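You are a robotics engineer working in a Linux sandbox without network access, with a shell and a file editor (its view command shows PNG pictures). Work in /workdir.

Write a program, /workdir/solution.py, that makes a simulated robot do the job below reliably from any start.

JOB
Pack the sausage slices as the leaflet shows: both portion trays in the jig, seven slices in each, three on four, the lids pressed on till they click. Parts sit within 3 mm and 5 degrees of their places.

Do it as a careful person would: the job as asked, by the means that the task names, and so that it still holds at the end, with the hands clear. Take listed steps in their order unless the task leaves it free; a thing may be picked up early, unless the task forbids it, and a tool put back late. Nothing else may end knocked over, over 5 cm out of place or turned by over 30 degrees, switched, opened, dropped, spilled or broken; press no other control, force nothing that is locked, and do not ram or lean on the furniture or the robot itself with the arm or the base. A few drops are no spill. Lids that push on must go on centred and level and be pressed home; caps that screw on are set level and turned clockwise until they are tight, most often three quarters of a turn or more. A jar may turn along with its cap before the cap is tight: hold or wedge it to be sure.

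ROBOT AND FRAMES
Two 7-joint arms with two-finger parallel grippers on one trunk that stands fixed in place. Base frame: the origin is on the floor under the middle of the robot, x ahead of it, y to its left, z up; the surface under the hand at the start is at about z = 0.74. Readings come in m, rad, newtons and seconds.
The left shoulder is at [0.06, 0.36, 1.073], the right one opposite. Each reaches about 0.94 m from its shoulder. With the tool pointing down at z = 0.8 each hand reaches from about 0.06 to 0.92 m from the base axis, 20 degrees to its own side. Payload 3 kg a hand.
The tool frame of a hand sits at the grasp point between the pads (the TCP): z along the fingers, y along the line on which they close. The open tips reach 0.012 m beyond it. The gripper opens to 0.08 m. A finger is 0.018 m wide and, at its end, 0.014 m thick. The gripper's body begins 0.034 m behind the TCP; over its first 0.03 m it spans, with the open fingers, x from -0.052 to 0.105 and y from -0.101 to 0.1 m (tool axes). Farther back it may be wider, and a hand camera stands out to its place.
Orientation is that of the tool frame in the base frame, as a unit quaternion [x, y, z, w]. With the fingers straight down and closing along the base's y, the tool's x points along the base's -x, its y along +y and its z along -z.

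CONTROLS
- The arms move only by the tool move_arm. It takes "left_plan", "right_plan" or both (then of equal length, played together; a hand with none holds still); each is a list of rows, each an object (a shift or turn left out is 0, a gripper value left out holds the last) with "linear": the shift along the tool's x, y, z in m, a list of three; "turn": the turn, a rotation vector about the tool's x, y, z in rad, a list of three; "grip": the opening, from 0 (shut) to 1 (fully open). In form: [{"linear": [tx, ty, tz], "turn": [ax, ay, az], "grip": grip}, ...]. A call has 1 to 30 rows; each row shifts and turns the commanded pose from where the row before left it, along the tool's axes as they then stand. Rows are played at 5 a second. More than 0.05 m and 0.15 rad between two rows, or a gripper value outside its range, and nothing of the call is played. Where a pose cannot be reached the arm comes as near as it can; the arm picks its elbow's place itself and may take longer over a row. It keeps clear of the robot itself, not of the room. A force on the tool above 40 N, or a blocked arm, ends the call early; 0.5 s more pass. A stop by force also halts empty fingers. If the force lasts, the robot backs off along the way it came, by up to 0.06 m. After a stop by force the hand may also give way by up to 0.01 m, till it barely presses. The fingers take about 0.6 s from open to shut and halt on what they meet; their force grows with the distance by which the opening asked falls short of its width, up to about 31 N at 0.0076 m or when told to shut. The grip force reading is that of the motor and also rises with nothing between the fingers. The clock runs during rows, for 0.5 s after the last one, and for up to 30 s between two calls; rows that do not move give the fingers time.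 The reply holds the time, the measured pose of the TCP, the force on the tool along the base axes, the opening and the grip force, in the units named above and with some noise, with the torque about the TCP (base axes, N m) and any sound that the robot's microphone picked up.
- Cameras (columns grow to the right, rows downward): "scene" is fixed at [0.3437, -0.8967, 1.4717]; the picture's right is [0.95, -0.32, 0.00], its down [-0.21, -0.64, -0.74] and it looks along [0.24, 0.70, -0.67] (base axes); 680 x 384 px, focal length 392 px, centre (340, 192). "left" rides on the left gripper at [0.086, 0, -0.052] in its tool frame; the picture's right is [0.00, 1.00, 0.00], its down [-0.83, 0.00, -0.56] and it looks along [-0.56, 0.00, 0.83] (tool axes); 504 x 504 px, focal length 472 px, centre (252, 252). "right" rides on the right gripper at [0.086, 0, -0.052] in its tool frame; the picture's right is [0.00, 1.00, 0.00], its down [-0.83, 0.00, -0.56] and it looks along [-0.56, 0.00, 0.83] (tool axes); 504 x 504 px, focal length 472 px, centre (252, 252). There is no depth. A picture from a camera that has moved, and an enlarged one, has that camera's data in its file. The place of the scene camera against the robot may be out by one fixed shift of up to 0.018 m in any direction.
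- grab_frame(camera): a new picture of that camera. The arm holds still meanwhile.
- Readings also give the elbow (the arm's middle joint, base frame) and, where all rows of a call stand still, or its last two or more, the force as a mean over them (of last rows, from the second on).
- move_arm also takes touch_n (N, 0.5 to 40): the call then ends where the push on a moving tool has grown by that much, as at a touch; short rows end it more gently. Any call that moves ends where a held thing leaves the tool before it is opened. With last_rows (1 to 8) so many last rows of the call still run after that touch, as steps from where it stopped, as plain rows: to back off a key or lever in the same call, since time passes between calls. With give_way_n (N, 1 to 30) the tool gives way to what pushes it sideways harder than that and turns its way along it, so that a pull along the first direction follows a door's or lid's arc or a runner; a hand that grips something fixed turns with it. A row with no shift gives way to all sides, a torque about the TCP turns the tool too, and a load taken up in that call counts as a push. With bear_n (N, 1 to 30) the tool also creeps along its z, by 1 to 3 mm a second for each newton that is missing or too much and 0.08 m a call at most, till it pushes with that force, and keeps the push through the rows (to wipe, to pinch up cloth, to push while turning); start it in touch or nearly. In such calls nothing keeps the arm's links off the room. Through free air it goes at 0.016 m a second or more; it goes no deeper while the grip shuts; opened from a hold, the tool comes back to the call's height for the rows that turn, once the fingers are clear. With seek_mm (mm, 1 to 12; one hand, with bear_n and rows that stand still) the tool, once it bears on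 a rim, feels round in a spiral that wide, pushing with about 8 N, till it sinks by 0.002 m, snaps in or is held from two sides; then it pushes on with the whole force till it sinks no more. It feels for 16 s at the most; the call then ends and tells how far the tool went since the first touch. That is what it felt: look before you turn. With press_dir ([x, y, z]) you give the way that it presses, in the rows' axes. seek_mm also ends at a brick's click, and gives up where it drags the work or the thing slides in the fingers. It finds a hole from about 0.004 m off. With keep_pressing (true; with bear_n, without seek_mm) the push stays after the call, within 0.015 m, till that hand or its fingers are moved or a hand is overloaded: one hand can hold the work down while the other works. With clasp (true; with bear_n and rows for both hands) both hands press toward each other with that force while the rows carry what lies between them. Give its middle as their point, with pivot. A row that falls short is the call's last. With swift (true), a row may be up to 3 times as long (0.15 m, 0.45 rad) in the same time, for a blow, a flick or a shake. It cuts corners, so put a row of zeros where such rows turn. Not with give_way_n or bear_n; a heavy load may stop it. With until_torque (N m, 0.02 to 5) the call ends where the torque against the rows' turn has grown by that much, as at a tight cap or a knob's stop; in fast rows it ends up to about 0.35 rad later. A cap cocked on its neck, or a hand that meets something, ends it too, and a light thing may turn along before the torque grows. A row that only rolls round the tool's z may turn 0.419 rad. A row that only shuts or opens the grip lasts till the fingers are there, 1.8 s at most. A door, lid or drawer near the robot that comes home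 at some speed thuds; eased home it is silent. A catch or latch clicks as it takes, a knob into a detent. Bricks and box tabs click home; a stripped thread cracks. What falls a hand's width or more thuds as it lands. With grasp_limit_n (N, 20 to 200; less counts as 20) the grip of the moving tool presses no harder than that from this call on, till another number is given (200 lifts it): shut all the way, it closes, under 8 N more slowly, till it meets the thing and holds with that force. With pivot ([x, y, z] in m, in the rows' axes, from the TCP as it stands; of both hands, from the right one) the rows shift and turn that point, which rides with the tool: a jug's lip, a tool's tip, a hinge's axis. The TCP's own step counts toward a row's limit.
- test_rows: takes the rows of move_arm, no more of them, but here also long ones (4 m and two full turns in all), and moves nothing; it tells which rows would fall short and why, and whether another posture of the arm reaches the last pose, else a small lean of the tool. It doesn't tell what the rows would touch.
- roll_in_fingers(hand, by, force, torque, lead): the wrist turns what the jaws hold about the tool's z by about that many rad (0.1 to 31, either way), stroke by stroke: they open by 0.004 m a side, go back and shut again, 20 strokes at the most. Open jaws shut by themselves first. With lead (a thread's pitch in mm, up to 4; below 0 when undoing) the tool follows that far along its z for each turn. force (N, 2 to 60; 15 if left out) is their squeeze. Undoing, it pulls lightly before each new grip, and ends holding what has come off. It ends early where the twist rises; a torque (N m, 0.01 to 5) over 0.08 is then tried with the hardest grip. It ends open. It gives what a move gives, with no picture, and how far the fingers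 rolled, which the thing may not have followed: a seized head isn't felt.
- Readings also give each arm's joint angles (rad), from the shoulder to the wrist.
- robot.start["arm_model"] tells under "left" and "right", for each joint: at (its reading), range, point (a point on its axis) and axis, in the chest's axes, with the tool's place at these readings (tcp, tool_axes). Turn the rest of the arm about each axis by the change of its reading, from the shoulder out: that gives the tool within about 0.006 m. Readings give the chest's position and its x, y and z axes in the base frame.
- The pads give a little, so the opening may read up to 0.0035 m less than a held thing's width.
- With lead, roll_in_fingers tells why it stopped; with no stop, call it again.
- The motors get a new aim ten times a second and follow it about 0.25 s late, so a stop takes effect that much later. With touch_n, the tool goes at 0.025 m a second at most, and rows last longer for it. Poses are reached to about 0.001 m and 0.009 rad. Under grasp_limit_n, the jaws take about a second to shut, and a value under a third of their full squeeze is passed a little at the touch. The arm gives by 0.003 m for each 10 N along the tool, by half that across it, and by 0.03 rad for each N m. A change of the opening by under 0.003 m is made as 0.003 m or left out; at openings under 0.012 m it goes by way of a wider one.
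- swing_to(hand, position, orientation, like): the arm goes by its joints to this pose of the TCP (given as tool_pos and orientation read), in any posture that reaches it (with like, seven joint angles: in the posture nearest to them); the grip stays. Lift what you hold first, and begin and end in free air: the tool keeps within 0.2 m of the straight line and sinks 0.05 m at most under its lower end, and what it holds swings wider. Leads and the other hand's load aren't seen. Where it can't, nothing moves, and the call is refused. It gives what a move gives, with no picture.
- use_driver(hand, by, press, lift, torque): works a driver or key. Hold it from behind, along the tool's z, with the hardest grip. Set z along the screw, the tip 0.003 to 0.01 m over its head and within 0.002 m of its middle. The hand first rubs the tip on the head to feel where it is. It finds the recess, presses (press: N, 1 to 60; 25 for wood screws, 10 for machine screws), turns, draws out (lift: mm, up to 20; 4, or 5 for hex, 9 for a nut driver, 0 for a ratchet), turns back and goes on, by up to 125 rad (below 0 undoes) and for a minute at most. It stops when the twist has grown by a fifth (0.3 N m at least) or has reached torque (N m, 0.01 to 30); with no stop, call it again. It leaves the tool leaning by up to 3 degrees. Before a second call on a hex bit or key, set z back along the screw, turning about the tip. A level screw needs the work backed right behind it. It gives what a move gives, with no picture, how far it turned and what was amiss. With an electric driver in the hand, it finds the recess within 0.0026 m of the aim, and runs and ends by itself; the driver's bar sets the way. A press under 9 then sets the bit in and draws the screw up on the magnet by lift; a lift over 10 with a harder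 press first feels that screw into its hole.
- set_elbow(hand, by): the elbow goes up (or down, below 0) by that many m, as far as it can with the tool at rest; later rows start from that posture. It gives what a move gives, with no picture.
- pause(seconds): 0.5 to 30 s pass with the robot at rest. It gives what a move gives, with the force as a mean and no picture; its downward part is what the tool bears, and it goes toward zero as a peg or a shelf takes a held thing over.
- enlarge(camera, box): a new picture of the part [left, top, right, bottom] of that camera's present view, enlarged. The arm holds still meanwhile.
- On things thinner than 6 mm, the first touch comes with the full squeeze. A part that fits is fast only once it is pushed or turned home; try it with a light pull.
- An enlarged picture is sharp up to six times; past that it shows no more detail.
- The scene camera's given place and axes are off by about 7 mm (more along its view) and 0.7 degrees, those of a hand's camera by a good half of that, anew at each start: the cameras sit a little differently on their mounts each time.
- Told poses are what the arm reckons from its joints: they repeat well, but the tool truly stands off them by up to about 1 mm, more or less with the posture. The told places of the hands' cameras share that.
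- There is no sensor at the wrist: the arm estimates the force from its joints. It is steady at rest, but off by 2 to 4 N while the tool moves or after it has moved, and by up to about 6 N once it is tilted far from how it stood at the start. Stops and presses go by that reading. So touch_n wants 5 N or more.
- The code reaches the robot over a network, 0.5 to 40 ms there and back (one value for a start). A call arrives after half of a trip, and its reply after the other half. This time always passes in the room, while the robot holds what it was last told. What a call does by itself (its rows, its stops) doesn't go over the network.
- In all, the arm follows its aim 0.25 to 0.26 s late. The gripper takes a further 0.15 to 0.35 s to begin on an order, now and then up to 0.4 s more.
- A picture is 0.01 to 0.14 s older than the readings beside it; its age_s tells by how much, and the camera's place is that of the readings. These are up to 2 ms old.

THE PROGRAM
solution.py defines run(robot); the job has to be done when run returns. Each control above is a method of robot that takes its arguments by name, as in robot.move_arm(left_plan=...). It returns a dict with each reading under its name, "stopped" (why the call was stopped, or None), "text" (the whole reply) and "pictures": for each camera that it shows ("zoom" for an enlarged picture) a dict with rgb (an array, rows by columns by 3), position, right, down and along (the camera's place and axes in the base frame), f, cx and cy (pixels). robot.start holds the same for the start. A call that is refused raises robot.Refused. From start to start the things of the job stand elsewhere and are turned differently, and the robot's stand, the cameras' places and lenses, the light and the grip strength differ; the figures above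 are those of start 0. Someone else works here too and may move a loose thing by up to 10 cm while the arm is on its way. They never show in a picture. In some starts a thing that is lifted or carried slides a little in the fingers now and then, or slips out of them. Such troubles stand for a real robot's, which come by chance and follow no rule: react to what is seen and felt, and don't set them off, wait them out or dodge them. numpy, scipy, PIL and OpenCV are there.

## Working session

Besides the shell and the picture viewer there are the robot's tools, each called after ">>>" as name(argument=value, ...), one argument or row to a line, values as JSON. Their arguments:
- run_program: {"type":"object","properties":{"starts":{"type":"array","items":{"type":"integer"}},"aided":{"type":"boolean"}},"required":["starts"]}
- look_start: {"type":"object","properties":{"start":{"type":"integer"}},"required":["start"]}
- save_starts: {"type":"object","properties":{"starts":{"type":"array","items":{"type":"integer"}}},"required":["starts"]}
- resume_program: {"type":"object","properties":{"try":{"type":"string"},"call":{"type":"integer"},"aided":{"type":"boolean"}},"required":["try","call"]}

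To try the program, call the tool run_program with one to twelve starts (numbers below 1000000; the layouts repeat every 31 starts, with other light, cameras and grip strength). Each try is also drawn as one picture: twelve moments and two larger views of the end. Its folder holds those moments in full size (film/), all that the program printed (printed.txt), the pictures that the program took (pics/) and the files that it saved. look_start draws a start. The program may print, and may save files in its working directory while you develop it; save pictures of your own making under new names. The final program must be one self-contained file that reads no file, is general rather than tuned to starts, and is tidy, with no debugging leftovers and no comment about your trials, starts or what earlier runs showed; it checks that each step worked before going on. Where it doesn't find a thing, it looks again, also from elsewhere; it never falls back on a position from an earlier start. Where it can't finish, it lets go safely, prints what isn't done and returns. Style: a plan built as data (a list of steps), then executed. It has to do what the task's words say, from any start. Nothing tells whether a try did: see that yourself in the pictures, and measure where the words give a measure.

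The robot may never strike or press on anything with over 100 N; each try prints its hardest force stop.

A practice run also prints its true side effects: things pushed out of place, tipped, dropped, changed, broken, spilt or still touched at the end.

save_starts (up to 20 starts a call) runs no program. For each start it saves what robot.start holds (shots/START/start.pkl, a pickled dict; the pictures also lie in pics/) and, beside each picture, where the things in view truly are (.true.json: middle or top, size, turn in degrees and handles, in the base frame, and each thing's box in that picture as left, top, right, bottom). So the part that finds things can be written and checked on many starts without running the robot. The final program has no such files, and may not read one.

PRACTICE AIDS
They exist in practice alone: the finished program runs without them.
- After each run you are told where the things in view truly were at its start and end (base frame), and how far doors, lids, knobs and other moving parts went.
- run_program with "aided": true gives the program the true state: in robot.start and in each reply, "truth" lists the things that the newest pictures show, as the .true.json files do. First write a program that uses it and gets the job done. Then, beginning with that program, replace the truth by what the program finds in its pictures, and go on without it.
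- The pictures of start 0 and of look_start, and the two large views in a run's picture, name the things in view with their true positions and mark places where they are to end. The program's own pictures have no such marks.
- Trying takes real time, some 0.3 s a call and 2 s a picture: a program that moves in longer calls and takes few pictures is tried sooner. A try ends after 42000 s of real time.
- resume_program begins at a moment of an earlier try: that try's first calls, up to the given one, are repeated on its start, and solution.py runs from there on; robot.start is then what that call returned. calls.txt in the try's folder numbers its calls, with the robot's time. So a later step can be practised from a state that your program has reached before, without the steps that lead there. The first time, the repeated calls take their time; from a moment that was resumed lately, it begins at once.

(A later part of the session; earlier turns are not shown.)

View /workdir/tmp/a.png

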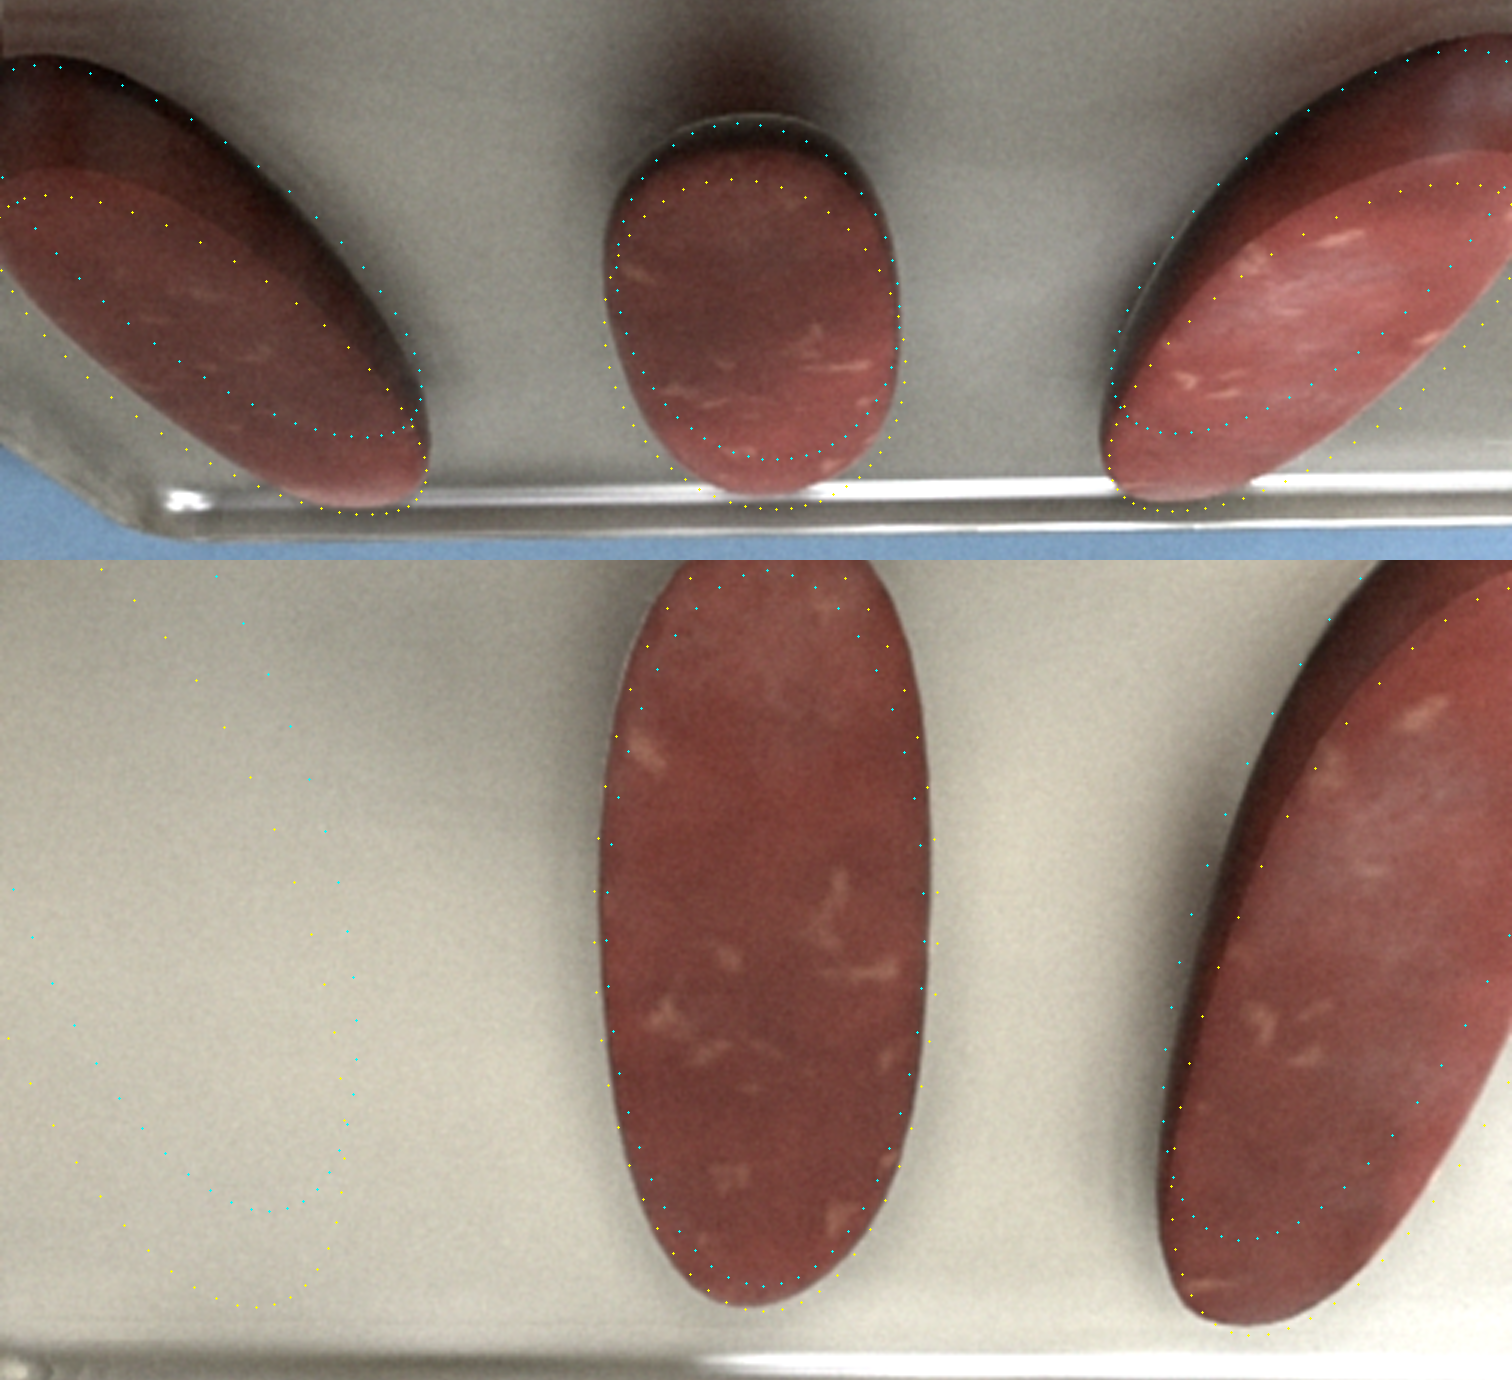

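```bash
cd /workdir; ls; ls tmp runs shots/0 shots/0/pics; cat lib1.py; cat tmp/v0.py; cat tmp/cal0.py; cat tmp/sl.py; cat tmp/meas.py; cat tmp/tl.py
```

```text
lib0.py
lib1.py
pics
runs
shots
solution.py
start0
tmp
runs:
002_start1
003_start0
004_start0
005_start0
006_start0
007_start0

shots/0:
pics
start.pkl

shots/0/pics:
000_left.json
000_left.png
000_left.true.json
000_right.json
000_right.png
000_right.true.json
000_scene.json
000_scene.png
000_scene.true.json

tmp:
a.png
b.png
cal0.npy
cal0.py
f_fing0.45.png
f_fing0.png
f_fing1.png
leaf.py
leaf2.py
m0.png
m1.png
meas.py
mont.py
mount.py
sl.py
sl2.py
stat.py
tile.py
tl.py
v0.py
import numpy as np, pickle
from scipy.spatial.transform import Rotation as Rot
np.set_printoptions(precision=4,suppress=True,linewidth=170)
DOWN=np.array([[-1.,0,0],[0,1,0],[0,0,-1]])
def Rz(a): return Rot.from_euler('z',a).as_matrix()
def Ry(a): return Rot.from_euler('y',a).as_matrix()
def Rx(a): return Rot.from_euler('x',a).as_matrix()
LOG=[]
class H:
    def __init__(s,robot,h):
        s.r=robot; s.h=h; s.last=robot.start; s.sync()
    def pose(s):
        return np.array(s.last[s.h+'_tool_pos']), Rot.from_quat(s.last[s.h+'_orientation']).as_matrix()
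    def sync(s): s.p,s.R=s.pose()
    def call(s,rows,**k):
        s.last=s.r.move_arm(**{s.h+'_plan':rows},**k)
        extra=[l for l in s.last['text'].split('\n') if not l.startswith(('time_s','left','right','chest','truth','stopped'))]
        if extra: print('   TEXT',extra)
        if s.last['stopped']: print('   STOP',s.last['stopped'][:70])
    def go(s,p,R=None,step=0.04,ast=0.14,grip=None,tag='',still=0,**k):
        p=np.array(p,float); R=s.R if R is None else R
        rv=Rot.from_matrix(s.R.T@R).as_rotvec()
        n=int(max(1,np.ceil(np.linalg.norm(p-s.p)/step),np.ceil(np.linalg.norm(rv)/ast)))
        rows=[];Rc=s.R
        for i in range(n):
            row={'linear':list(map(float,Rc.T@(p-s.p)/n)),'turn':list(map(float,rv/n))}
            if grip is not None: row['grip']=grip/0.08
            rows.append(row); Rc=Rc@Rot.from_rotvec(rv/n).as_matrix()
        rows+=[{}]*still
        p0=s.p; s.p,s.R=p,R
        for i in range(0,len(rows),30):
            s.call(rows[i:i+30],**k)
            if s.last['stopped']: break
        q,Q=s.pose()
        if s.last['stopped']: d=(p-p0)/np.linalg.norm(p-p0); s.p=p0+d*((q-p0)@d)
        if tag: print(tag,q,'err',np.round((q-p)*1000,1),np.round(Rot.from_matrix(Q@R.T).as_rotvec()*1000),'F',s.last[s.h+'_contact_force'],'w',s.last[s.h+'_gripper_width'])
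    def up(s,z,**k): s.go([s.p[0],s.p[1],z],**k)
    def grip(s,w,**k):
        s.call([{'grip':w/0.08}],**k); print('  grip',w,s.last[s.h+'_gripper_width'],s.last[s.h+'_finger_force'])
    def shot(s,tag,cam=None,box=None):
        cam=cam or s.h
        r=s.r.grab_frame(camera=cam) if box is None else s.r.enlarge(camera=cam,box=box)
        LOG.append(dict(tag=tag,pic=r['pictures'][cam if box is None else 'zoom'],pos=s.last[s.h+'_tool_pos'],q=s.last[s.h+'_orientation'],truth=r.get('truth'),w=s.last[s.h+'_gripper_width']))
        pickle.dump(LOG,open('log.pkl','wb'))
        return r.get('truth')
def near(truth,c,r):
    for t in truth:
        if np.linalg.norm(np.array(t['centre'][:2])-c[:2])<r: print('     ',t['name'][-6:],np.round((np.array(t['centre'])-c)*1000,1),t['yaw'],t['tilt'],t['foot_top_z'])
import numpy as np, cv2, pickle
from scipy.spatial.transform import Rotation as Rot
from scipy.optimize import least_squares
from PIL import Image
np.set_printoptions(precision=4,suppress=True,linewidth=170)
def Rz(a): return Rot.from_euler('z',a).as_matrix()
class View:
    def __init__(s,pic,cal=np.zeros(6)):
        s.rgb=pic['rgb']; s.f=pic['f']; s.c=np.array([pic['cx'],pic['cy']])-0.5
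        U,_,Vt=np.linalg.svd(np.c_[pic['right'],pic['down'],pic['along']]); s.R0=U@Vt; s.t0=np.array(pic['position'],float); s.set(cal)
    def set(s,cal):
        s.t=s.t0+s.R0@cal[:3]; s.R=s.R0@Rot.from_rotvec(cal[3:]).as_matrix(); return s
    def px(s,P):
        Q=(np.asarray(P)-s.t)@s.R; return s.f*Q[...,:2]/Q[...,2:]+s.c
    def ray(s,uv):
        uv=np.atleast_2d(uv); return np.c_[(uv-s.c)/s.f,np.ones(len(uv))]@s.R.T
    def at(s,uv,z):
        d=s.ray(uv); return s.t+d*((z-s.t[2])/d[:,2:])
def edges(F,uv,n,L):
    s=np.arange(-L-1,L+1.01,0.5); t=np.c_[-n[:,1],n[:,0]]
    prof=0
    for k in (-1.5,0,1.5):
        P=(uv+k*t)[:,None,:]+s[None,:,None]*n[:,None,:]
        prof=prof+cv2.remap(F,P[...,0].astype('f4'),P[...,1].astype('f4'),cv2.INTER_LINEAR,borderValue=np.nan)/3
    g=prof[:,:-4]-prof[:,4:]; ok=np.isfinite(g).all(1); g=np.nan_to_num(g)
    i=g.argmax(1); ok&=(i>0)&(i<g.shape[1]-1); i=np.clip(i,1,g.shape[1]-2); r=np.arange(len(i))
    a,b,c=g[r,i-1],g[r,i],g[r,i+1]
    return s[2:-2][i]+0.25*(a-c)/np.minimum(a-2*b+c,-1e-9),np.where(ok,b,0)
def outline(v,P,step=4):
    uv=v.px(P); idx=cv2.convexHull(uv.astype('f4'),returnPoints=False)[:,0]; idx=np.r_[idx,idx[0]]
    seg=np.diff(uv[idx],axis=0); ln=np.linalg.norm(seg,axis=1); cum=np.r_[0,np.cumsum(ln)]
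    s=np.arange(step/2,cum[-1],step); k=np.searchsorted(cum,s)-1; w=((s-cum[k])/ln[k])[:,None]
    n=np.c_[seg[k,1],-seg[k,0]]/ln[k,None]
    z=((P-v.t)@v.R[:,2])[:,None]; w=w/z[idx[k+1]]/(w/z[idx[k+1]]+(1-w)/z[idx[k]])
    return idx[k],idx[k+1],w,n
def draw(v,segs,scale=2,col=(255,255,0),im=None):
    if im is None: im=cv2.resize(v.rgb,None,fx=scale,fy=scale,interpolation=cv2.INTER_CUBIC)
    for P in segs:
        cv2.polylines(im,[np.round(((v.px(np.array(P))+0.5)*scale-0.5)*16).astype(np.int32)],False,col,1,cv2.LINE_AA,4)
    return im
from v0 import *
L={l['tag']:l for l in pickle.load(open('/workdir/runs/004_start0/log.pkl','rb'))}
V=[View(L[f'jig{k}']['pic']) for k in range(10)]
def notblue(rgb):
    f=cv2.GaussianBlur(rgb.astype('f4'),(0,0),0.7); return (f[...,0]-f[...,2])/(f[...,0]+f[...,2]+60)
F=[notblue(v.rgb) for v in V]
print(V[0].at([[53,127],[486,127],[53,403],[486,403]],0.744))
def pts(x):
    a,b=x[3],x[4]; s=np.r_[np.linspace(-0.55,0.55,20)]; t=np.r_[np.linspace(-0.68,-0.35,10),np.linspace(0.35,0.68,10)]
    P=np.r_[np.c_[s*a,0*s+b],np.c_[s*a,0*s-b],np.c_[0*t+a,t*b],np.c_[0*t-a,t*b]]
    N=np.repeat([[0,1,0],[0,-1,0],[1,0,0],[-1,0,0]],20,0); R=Rz(x[2])
    return np.c_[P,0*P[:,0]]@R.T+[x[0],x[1],x[5]],N@R.T
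c=V[0].at([[53,127],[486,127],[53,403],[486,403]],0.744).mean(0)
x=np.r_[c[:2],0,0.096,0.151,0.744,np.zeros(6)]
for Lw in (14,10,5,3,3):
    obs=[]
    P,N=pts(x)
    for v,f in zip(V,F):
        v.set(x[6:]); uv=v.px(P); T=np.cross(N,[0,0,1]); t=v.px(P+1e-3*T)-uv; t/=np.linalg.norm(t,axis=1)[:,None]; n=np.c_[t[:,1],-t[:,0]]
        n*=np.sign(((v.px(P+1e-3*N)-uv)*n).sum(1))[:,None]
        d,g=edges(f,uv,n,Lw); ok=(g>0.03)&(((v.t-P)*N).sum(1)<0.0)
        obs.append((ok,uv+d[:,None]*n,n))
    def res(x):
        P,_=pts(x); return np.concatenate([((v.set(x[6:]).px(P)-u)*n).sum(1)[ok] for v,(ok,u,n) in zip(V,obs)])
    r=least_squares(res,x,loss='soft_l1',f_scale=0.3,x_scale=1e-3); x=r.x
    print(x,np.std(r.fun),len(r.fun))
P,_=pts(x)
for v,(ok,u,n) in zip(V,obs):
    e=((v.set(x[6:]).px(P)-u)*n).sum(1); print([ (round(float(e[k*20:k*20+20][ok[k*20:k*20+20]].mean()),2),round(float(e[k*20:k*20+20][ok[k*20:k*20+20]].std()),2)) if ok[k*20:k*20+20].any() else None for k in range(4)])
print(np.sqrt(np.diag(np.linalg.inv(r.jac.T@r.jac)))*0.3*1000)
np.save('cal0.npy',x)
from v0 import *
cal=np.load('cal0.npy')[6:]
L={l['tag']:l for l in pickle.load(open('/workdir/runs/004_start0/log.pkl','rb'))}
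L5={l['tag']:l for l in pickle.load(open('/workdir/runs/005_start0/log.pkl','rb'))}
S=[(0.777,-0.51,5),(0.781,-0.449,183),(0.775,-0.388,-1)]
V=[View(L[k]['pic'],cal) for k in ('sl_c','fing0.45')]+[View(L5[k]['pic'],cal) for k in ('over0','over1')]
def red(rgb):
    f=cv2.GaussianBlur(rgb.astype('f4'),(0,0),0.8); return (f[...,0]-f[...,1])/(f[...,0]+f[...,1]+40)
F=[red(v.rgb) for v in V]
t=np.linspace(0,2*np.pi,96,endpoint=False)
def body(q):
    a,b,s,e,h=q; c=np.sign(np.cos(t))*abs(np.cos(t))**e; n=np.sign(np.sin(t))*abs(np.sin(t))**e
    return np.r_[np.c_[a*c+s,b*n,0*t+h],np.c_[a*c-s,b*n,0*t-h]]
x=np.r_[0.046,0.017,0.003,1,0.005,np.array([[s[0],s[1],np.radians(s[2])] for s in S]).ravel()]
def W(x,i): p=x[5+3*i:8+3*i]; return body(x[:5])@Rz(p[2]).T+[p[0],p[1],0.749]
for Lw in (10,6,4,3):
    obs=[]
    for vi,(v,f) in enumerate(zip(V,F)):
        for i in range(3):
            if vi==3 and i==0: continue
            P=W(x,i); i0,i1,w,n=outline(v,P); Q=P[i0]*(1-w)+P[i1]*w; uv=v.px(Q); d,g=edges(f,uv,n,Lw); ok=(g>0.04)&(uv[:,1]<415)
            obs.append((v,i,i0[ok],i1[ok],w[ok],n[ok],(uv+d[:,None]*n)[ok]))
    def res(x): return np.concatenate([((v.px(W(x,i)[i0]*(1-w)+W(x,i)[i1]*w)-u)*n).sum(1) for v,i,i0,i1,w,n,u in obs])
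    r=least_squares(res,x,loss='soft_l1',f_scale=0.5,x_scale=1e-3); x=r.x; print(x[:5]*1000,x[5:],np.median(abs(r.fun)),len(r.fun))
from v0 import *
L={l['tag']:l for l in pickle.load(open('/workdir/runs/004_start0/log.pkl','rb'))}
x=np.load('cal0.npy'); cal=x[6:]
V={k:View(l['pic'],cal) for k,l in L.items()}
def ortho(v,c,yaw,z,hx,hy,res=0.0002,gain=1):
    a=np.arange(-hx,hx,res); b=np.arange(-hy,hy,res); A,B=np.meshgrid(a,b,indexing='ij')
    P=np.stack([A,B,0*A],-1)@Rz(yaw).T+[c[0],c[1],z]; uv=v.px(P).astype('f4')
    return a,b,np.clip(cv2.remap(v.rgb.astype('f4'),uv[...,0],uv[...,1],cv2.INTER_CUBIC)*gain,0,255)
def peaks(a,prof,th):
    g=np.gradient(cv2.GaussianBlur(prof.reshape(-1,1).astype('f4'),(0,0),1)[:,0]); G=abs(g)
    return [(round(a[i]*1000,1),round(float(g[i]),1)) for i in range(1,len(g)-1) if G[i]>th and G[i]>=G[i-1] and G[i]>G[i+1]]
def tri(obs):
    A=np.zeros((3,3));b=np.zeros(3)
    for k,uv in obs:
        d=V[k].ray(np.array(uv,float))[0]; d/=np.linalg.norm(d); M=np.eye(3)-np.outer(d,d); A+=M; b+=M@V[k].t
    return np.linalg.solve(A,b)
if __name__=='__main__':
    J=np.r_[x[:2],0.74]
    for nm,o in dict(outer_top_left=[('post_c',(159,237)),('post_a',(143,262))],inner_end=[('post_c',(253,330)),('post_a',(253,308))],scr=[('post_c',(278,363)),('post_a',(278,304))]).items(): print(nm,(tri(o)-J)*1000)
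    for z in (0.7425,0.755):
        a,b,im=ortho(V['post_c'],x[:2],x[2],z,0.1,0.06); g=im.mean(2)
        print('z',z,'along x at y=-35',peaks(a[:200],g[:200,(b>-0.04)&(b<-0.03)].mean(1),0.8))
        print('along y at x=-70',peaks(b,g[(a>-0.075)&(a<-0.065)].mean(0),0.8))
    # tray
    T=np.array([0.496,-0.341]); yaw=np.radians(12)
    a,b,im=ortho(V['tray_a'],T,yaw,0.772,0.09,0.065); g=im.mean(2)
    print('rim x',peaks(a,g[:,(b>-0.01)&(b<0.01)].mean(1),0.6)); print('rim y',peaks(b,g[(a>-0.03)&(a<-0.01)].mean(0),0.4))
    for k in ('tray_a','tray_b','tray_c'):
        a,b,im2=ortho(V[k],T,yaw,0.743,0.09,0.065); g=im2.mean(2)
        print(k,'floor x',peaks(a,g[:,(b>0.02)&(b<0.035)].mean(1),0.6))
    T=np.array([0.54,-0.544]); yaw=np.radians(26)
    for k in ('lid_a','lid_b','lid_c','lid_d'):
        a,b,im3=ortho(V[k],T,yaw,0.762,0.095,0.07); g=im3[...,1]-im3[...,0]*0.5-im3[...,2]*0.5
        print(k,'label x',peaks(a,g[:,(b>-0.02)&(b<-0.017)].mean(1),0.9)); print('label y',peaks(b,g[(a>-0.008)&(a<-0.003)].mean(0),0.9))
    for k in ('fing1','fing0.45','fing0'):
        v=V[k]; R=Rot.from_quat(L[k]['q']).as_matrix(); p=np.array(L[k]['pos']); w={'fing1':0.04,'fing0.45':0.018,'fing0':0}[k]
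        segs=[]
        for s in (1,-1):
            for X in (0.009,-0.009):
                segs.append(np.array([[X,s*w,-0.02],[X,s*w,0.012],[X,s*(w+0.014),0.012],[X,s*(w+0.014),-0.02]])@R.T+p)
        v.rgb=np.clip(v.rgb*1.8,0,255).astype('u1')
        Image.fromarray(draw(v,segs)[700:]).save(f'f_{k}.png')
    Image.fromarray(np.vstack([np.array(Image.open(f'f_{k}.png')) for k in ('fing1','fing0.45','fing0')])).save('a.png')
import sys,pickle,numpy as np,cv2
from PIL import Image
L=pickle.load(open(sys.argv[1],'rb')); out=sys.argv[2]; n=int(sys.argv[3]); tags=sys.argv[4:]
D={l['tag']:l for l in L}
ims=[]
for t in tags:
    rot=t.endswith('@'); t=t.rstrip('@')
    i=D[t]['pic']['rgb']; i=(i[::-1,::-1] if rot else i).copy(); cv2.putText(i,t,(4,14),0,0.45,(255,255,0),1); ims.append(i)
H=max(i.shape[0] for i in ims);W=max(i.shape[1] for i in ims)
C=np.zeros((-(-len(ims)//n)*H,n*W,3),np.uint8)
for k,i in enumerate(ims): C[k//n*H:k//n*H+i.shape[0],k%n*W:k%n*W+i.shape[1]]=i
Image.fromarray(C).save(out)
```

View /workdir/start0/pics/000_scene.png

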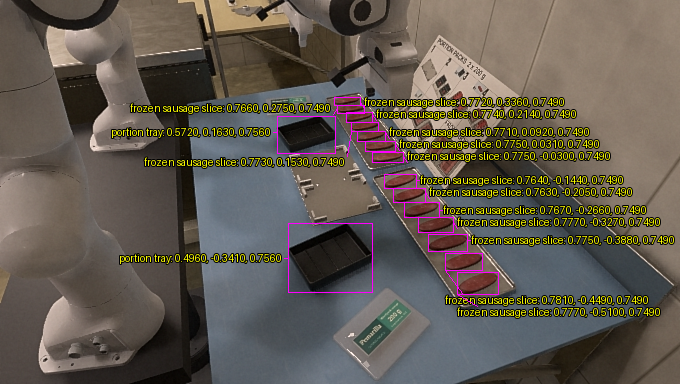

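```bash
cd /workdir; python3 -c "
import pickle
for r in ('004','005','006','007'):
    L=pickle.load(open(f'runs/{r}_start0/log.pkl','rb')); print(r,[l['tag'] for l in L])
print(L[0]['truth'][:3])
"; python3 tmp/tl.py runs/004_start0/log.pkl tmp/a.png 3 jig0 jig3 tray_a lid_a sl_c lid_c; cat solution.py | tail -50; cat runs/007_start0/printed.txt | head -50
```

```text
004 ['leaf', 'leaf1', 'leaf2', 'leafb', 'leafb1', 'jig0', 'jig1', 'jig2', 'jig3', 'jig4', 'jig5', 'jig6', 'jig7', 'jig8', 'jig9', 'post_a', 'post_b', 'post_c', 'tray_a', 'tray_b', 'tray_c', 'tray_d', 'lid_a', 'lid_b', 'lid_c', 'lid_d', 'sl_a', 'sl_b', 'sl_c', 'fing1', 'fing0.45', 'fing0']
005 ['tray_over', 'tray_grip', 'tray_held', 'tray_in', 'over0', 'grip0', 'held0', 'put0', 'pushed0', 'over1', 'grip1', 'held1', 'put1', 'pushed1', 'over2', 'grip2', 'held2', 'put2', 'over3', 'grip3', 'held3', 'put3', 'over4', 'grip4', 'held4', 'over5', 'grip5', 'held5', 'over6', 'grip6', 'held6', 'all', 'lid_over', 'lid_grip', 'lid_held', 'lid_low', 'lid_on', 'end']
006 ['leaf', 'leafz', 'leafzz', 'tray_in', 'held0', 'put0', 'pushed0', 'held1', 'put1', 'pushed1', 'held2', 'put2', 'held3', 'put3', 'held4', 'held5', 'held6', 'all', 'lid_grip', 'lid_held', 'lid_low', 'lid_on', 'end']
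007 ['away', 's', 'sz', 'lid_grip', 'lid_held', 'lid_on', 'side']
[{'name': 'portion tray', 'centre': [0.572, 0.163, 0.756], 'size': [0.114, 0.16, 0.032], 'yaw': -80.0, 'tilt': 0, 'foot_top_z': [0.74, 0.772]}, {'name': 'frozen sausage slice', 'centre': [0.772, 0.336, 0.749], 'size': [0.096, 0.034, 0.01], 'yaw': -2.0, 'tilt': 0, 'foot_top_z': [0.744, 0.754]}, {'name': 'frozen sausage slice', 'centre': [0.766, 0.275, 0.749], 'size': [0.096, 0.034, 0.01], 'yaw': 176.0, 'tilt': 0, 'foot_top_z': [0.744, 0.754]}]
            s.call(rows[i:i+30],**k)
            if s.last['stopped']: break
        q,Q=s.pose()
        if s.last['stopped']: d=(p-p0)/np.linalg.norm(p-p0); s.p=p0+d*((q-p0)@d)
        if tag: print(tag,q,'err',np.round((q-p)*1000,1),np.round(Rot.from_matrix(Q@R.T).as_rotvec()*1000),'F',s.last[s.h+'_contact_force'],'w',s.last[s.h+'_gripper_width'])
    def up(s,z,**k): s.go([s.p[0],s.p[1],z],**k)
    def grip(s,w,**k):
        s.call([{'grip':w/0.08}],**k); print('  grip',w,s.last[s.h+'_gripper_width'],s.last[s.h+'_finger_force'])
    def shot(s,tag,cam=None,box=None):
        cam=cam or s.h
        r=s.r.grab_frame(camera=cam) if box is None else s.r.enlarge(camera=cam,box=box)
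        LOG.append(dict(tag=tag,pic=r['pictures'][cam if box is None else 'zoom'],pos=s.last[s.h+'_tool_pos'],q=s.last[s.h+'_orientation'],truth=r.get('truth'),w=s.last[s.h+'_gripper_width']))
        pickle.dump(LOG,open('log.pkl','wb'))
        return r.get('truth')
def near(truth,c,r):
    for t in truth:
        if np.linalg.norm(np.array(t['centre'][:2])-c[:2])<r: print('     ',t['name'][-6:],np.round((np.array(t['centre'])-c)*1000,1),t['yaw'],t['tilt'],t['foot_top_z'])
def lids(truth,P):
    for t in truth:
        if 'lid' in t['name'] and t['centre'][1]<0.1 or 'tray' in t['name'] and abs(t['centre'][1]-P[1])<0.02: print('     ',t['name'],np.round((np.array(t['centre'])-P)*1000,1),t['yaw'],t['tilt'],t['foot_top_z'])
def run(robot):
    l=H(robot,'left'); r=H(robot,'right')
    l.go([0.45,0.55,1.05],Rz(-1.57)@DOWN); l.go([0.3,0.6,1.05],Rz(-3)@DOWN); l.shot('away')
    r.go([0.68,-0.42,0.84],DOWN); print(len(r.shot('s','scene'))); r.shot('sz','scene',box=[380,180,500,290])
    r.go([0.6,-0.3,0.9],DOWN)
    T=np.array([0.496,-0.341,0]); a=np.radians(12); P=np.array([0.5811,-0.1552,0.744])
    g=T+Rz(a)@[0,-0.0555,0]
    r.go(g+[0,0,0.83],Rz(a)@DOWN,grip=0.03)
    r.up(0.766,step=0.02,still=1); r.call([{'grip':0}],grasp_limit_n=20)
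    r.up(0.80,step=0.02)
    r.go([P[0],P[1]-0.0555,0.80],DOWN,still=1)
    r.up(0.785); r.up(0.765,step=0.002,touch_n=6,tag='seat'); r.grip(0.02); r.up(0.83)
    R9=Rz(np.pi/2)@DOWN
    r.go([P[0],P[1],0.83],R9,grip=0.032)
    for tip in (0.772,0.764,0.7555):
        for sg in (1,-1):
            r.go([P[0]+sg*0.032,P[1],r.p[2]]); r.up(tip+0.012)
            r.go([P[0]+sg*0.056,P[1],tip+0.012],step=0.001,touch_n=6,tag=f'wall {tip}'); print((r.pose()[0][0]-P[0])*1000)
            r.go([P[0]+sg*0.032,P[1],tip+0.012])
    r.up(0.83); r.go([P[0]+0.019,P[1],0.80],grip=0.001); r.up(0.77); r.go([P[0],P[1],0.77]); r.up(0.755,step=0.001,touch_n=5,tag='rib')
    r.up(0.83)
    r.go([0.54,-0.544,0.83],Rz(np.radians(26))@DOWN,grip=0.062)
    r.up(0.762-0.010+0.012,step=0.02,still=1,tag='lid'); r.grip(0.039); r.call([{}]*2); print(r.last['right_gripper_width'],r.last['right_finger_force']); lids(r.shot('lid_grip'),P); r.up(0.83,step=0.02)
    r.go([P[0],P[1],0.83],DOWN,still=1,tag='carry'); lids(r.shot('lid_held'),P)
    for z in (0.815,0.81,0.806,0.803,0.801,0.799,0.797,0.795,0.793,0.791,0.789,0.787,0.785,0.783,0.781,0.779):
        r.up(z,tag='low',still=2); print(r.last['right_finger_force']); lids(r.last['truth'],P)
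        if r.last['right_contact_force'][2]>30 or r.last['stopped']: break
    r.grip(0.06); r.up(0.85); lids(r.shot('lid_on'),P)
    r.go([0.47,-0.155,0.83],Ry(-0.35)@DOWN); r.shot('side')
    r.go([0.68,-0.42,0.84],DOWN)
14
   STOP stopped in row 11 (right hand): the force on the tool changed by as mu
seat [ 0.5815 -0.2109  0.7699] err [ 0.4 -0.2  4.9] [ 0. -2. -4.] F [-1.6, -0.4, 1.5] w 0.0031
  grip 0.02 0.0201 0.1
   STOP stopped in row 25 (right hand): the force on the tool changed by as mu
wall 0.772 [ 0.637  -0.1549  0.7841] err [-0.1  0.3  0.1] [ 0.  3. -3.] F [-3.3, 1.4, 0.7] w 0.0316
55.90000000000006
wall 0.772 [ 0.5252 -0.1546  0.7846] err [0.1 0.6 0.6] [ 1. -1. -3.] F [2.1, 1.1, 0.4] w 0.0315
-55.89999999999995
   STOP stopped in row 22 (right hand): the force on the tool changed by as mu
wall 0.764 [ 0.6319 -0.1549  0.776 ] err [-5.2  0.3  0. ] [ 0.  3. -3.] F [-3.9, 0.6, 0.3] w 0.0316
50.80000000000007
   STOP stopped in row 23 (right hand): the force on the tool changed by as mu
wall 0.764 [ 0.5303 -0.1551  0.7765] err [5.2 0.1 0.5] [ 0.  0. -3.] F [1.1, 0.3, 1.5] w 0.0316
-50.799999999999955
   STOP stopped in row 19 (right hand): the force on the tool changed by as mu
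wall 0.7555 [ 0.6291 -0.1545  0.7679] err [-8.   0.7  0.4] [ 0.  0. -3.] F [-4.9, -0.7, 3.8] w 0.0318
48.00000000000004
   STOP stopped in row 21 (right hand): the force on the tool changed by as mu
wall 0.7555 [ 0.533  -0.1549  0.7684] err [7.9 0.3 0.9] [ 0.  3. -3.] F [0.0, 1.4, 0.2] w 0.0316
-48.09999999999992
   STOP stopped in row 9 (right hand): the force on the tool changed by as muc
rib [ 0.5811 -0.155   0.7644] err [0.  0.2 9.4] [-0. -3. -3.] F [-2.0, 0.9, 1.2] w 0.0
lid [ 0.5395 -0.544   0.7641] err [-0.5  0.   0.1] [-2.  1.  0.] F [-2.6, 0.1, 2.3] w 0.0622
  grip 0.039 0.0403 6.2
0.0398 4.8
      portion tray [-1.1  0.2 16. ] -90.0 0 [0.744, 0.776]
      tray lid [ -41.1 -387.8    7. ] -64.0 0 [0.74, 0.762]
carry [ 0.58   -0.155   0.8299] err [-1.1  0.2 -0.1] [4. 0. 6.] F [-1.7, 1.0, 1.3] w 0.0398
      portion tray [-1.1  0.2 16. ] -90.0 0 [0.744, 0.776]
      tray lid [-1.1  1.2 73. ] -90.0 0 [0.805, 0.828]
low [ 0.5803 -0.155   0.8153] err [-0.8  0.2  0.3] [4. 0. 4.] F [-2.1, 1.2, 1.1] w 0.0428
14.3
      portion tray [-1.1  0.2 16. ] -90.0 0 [0.744, 0.776]
      tray lid [-1.1  1.2 58. ] -90.0 0 [0.791, 0.813]
low [ 0.5803 -0.1549  0.8099] err [-0.8  0.3 -0.1] [4. 0. 4.] F [-1.7, -0.3, 1.0] w 0.0435
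16.0
      portion tray [-1.1  0.2 16. ] -90.0 0 [0.744, 0.776]
      tray lid [-1.1  1.2 53. ] -90.0 0 [0.785, 0.808]
low [ 0.5804 -0.1552  0.8057] err [-0.7  0.  -0.3] [4. 0. 4.] F [-2.7, 0.4, 2.3] w 0.0435
16.5
      portion tray [-1.1  0.2 16. ] -90.0 0 [0.744, 0.776]
      tray lid [-1.1  1.2 49. ] -90.0 0 [0.781, 0.804]
low [ 0.5804 -0.1547  0.8033] err [-0.7  0.5  0.3] [4. 0. 4.] F [-1.0, 0.5, 1.3] w 0.0435
15.6
      portion tray [-1.1  0.2 16. ] -90.0 0 [0.744, 0.776]
      tray lid [-1.1  1.2 46. ] -90.0 0 [0.779, 0.801]
low [ 0.5806 -0.1551  0.8013] err [-0.5  0.1  0.3] [4. 0. 4.] F [-1.5, -0.3, 2.0] w 0.0435
15.7
      portion tray [-1.1  0.2 16. ] -90.0 0 [0.744, 0.776]
```

View /workdir/tmp/a.png

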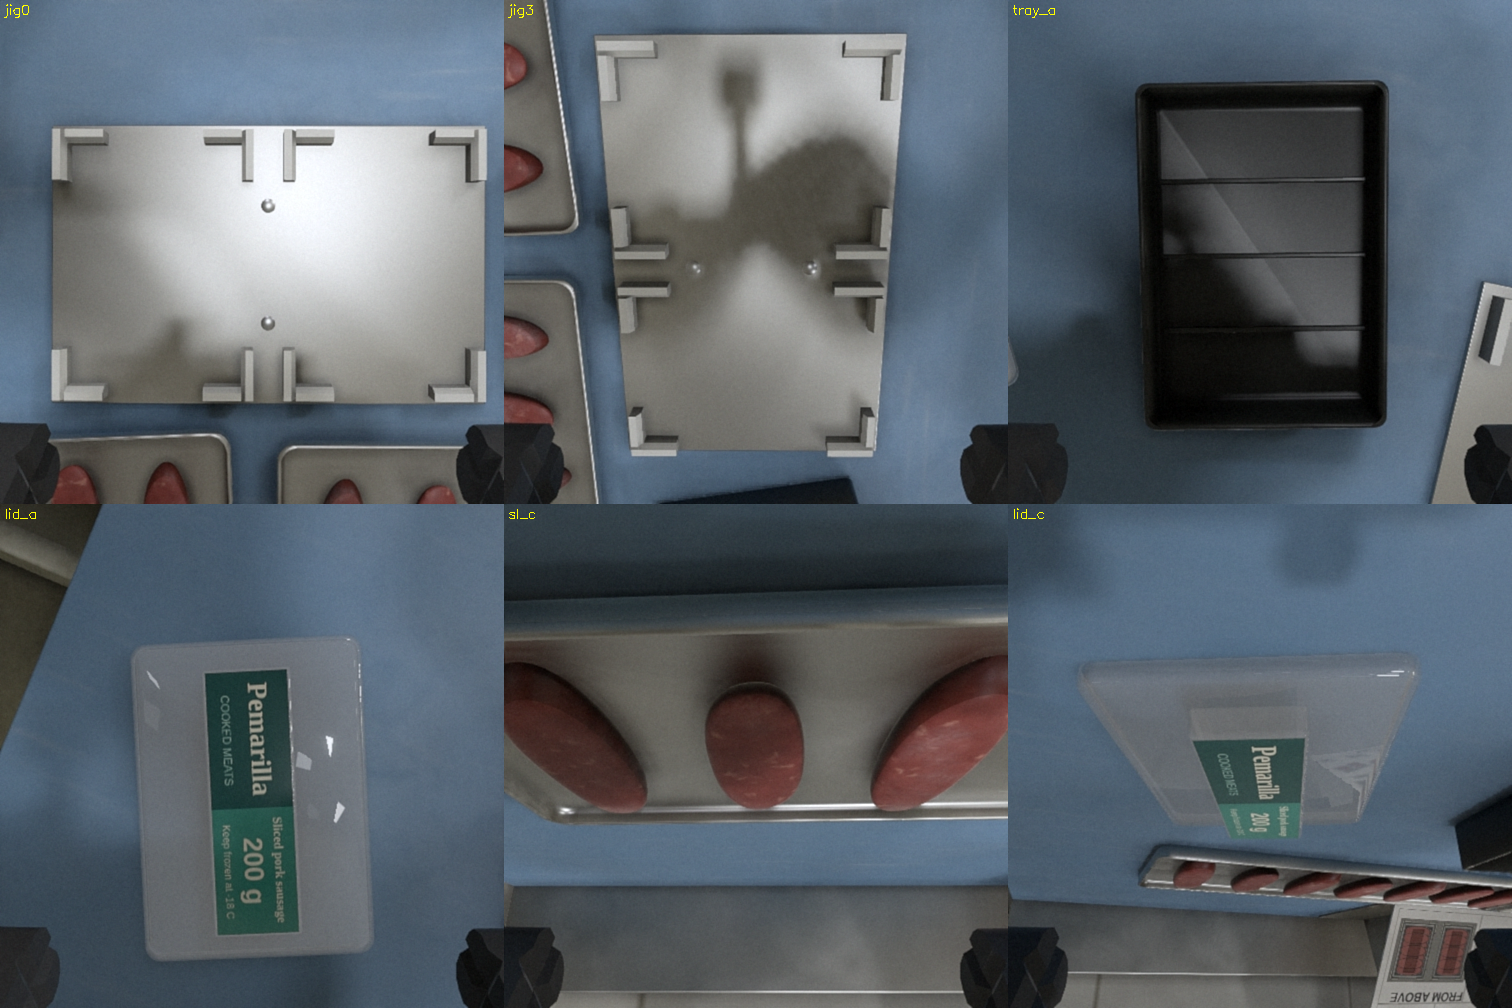

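```bash
cd /workdir; python3 tmp/tl.py runs/006_start0/log.pkl tmp/a.png 3 held0 put0 pushed0 held3 held6 all lid_held lid_low lid_on; python3 tmp/tl.py runs/005_start0/log.pkl tmp/b.png 3 tray_over tray_grip tray_held tray_in over0 grip0; cat shots/0/pics/000_left.json; python3 - <<'E'
import pickle
s=pickle.load(open('/workdir/shots/0/start.pkl','rb'))
print(s.keys()); print(s['arm_model']['right'])
E
```

```text
{"position": [0.4859, 0.1781, 1.1183], "right": [-0.0009, 1.0, -0.0003], "down": [0.8268, 0.0009, 0.5624], "along": [0.5624, 0.0002, -0.8269], "f": 471.8, "cx": 252.0, "cy": 252.0, "age_s": 0.042}dict_keys(['stopped', 'text', 'time_s', 'left_tool_pos', 'left_orientation', 'left_contact_force', 'left_moment', 'left_gripper_width', 'left_finger_force', 'left_joint angles', 'left_elbow', 'right_tool_pos', 'right_orientation', 'right_contact_force', 'right_moment', 'right_gripper_width', 'right_finger_force', 'right_joint angles', 'right_elbow', 'chest position', 'chest axes', 'pictures', 'arm_model'])
{'at': [0.16877, 0.1857, 0.07871, 1.86488, -0.01641, 1.09101, 0.25517], 'range': [[-2.86234, 2.86234], [-1.72788, 1.72788], [-2.86234, 2.86234], [0.10472, 3.03687], [-2.86234, 2.86234], [-0.57596, 3.12414], [-3.64774, 2.07694]], 'point': [[0.06, -0.36, 0.0], [0.06, -0.36, 0.0], [0.1175, -0.3502, 0.3106], [0.1961, -0.3302, 0.2954], [0.5631, -0.2365, 0.1915], [0.5631, -0.2365, 0.1915], [0.6484, -0.2144, 0.0846]], 'axis': [[0.0, 0.0, 1.0], [-0.1679, 0.9858, 0.0], [0.182, 0.031, 0.9828], [-0.2436, 0.9698, 0.0145], [0.859, 0.2227, -0.4611], [-0.251, 0.968, 0.0], [0.0006, 0.0001, -1.0]], 'slides': [False, False, False, False, False, False, False], 'tcp': [0.6484, -0.2144, -0.0154], 'tool_axes': [[-1.0, 0.0015, -0.0006], [0.0015, 1.0, 0.0001], [0.0006, 0.0001, -1.0]]}
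```

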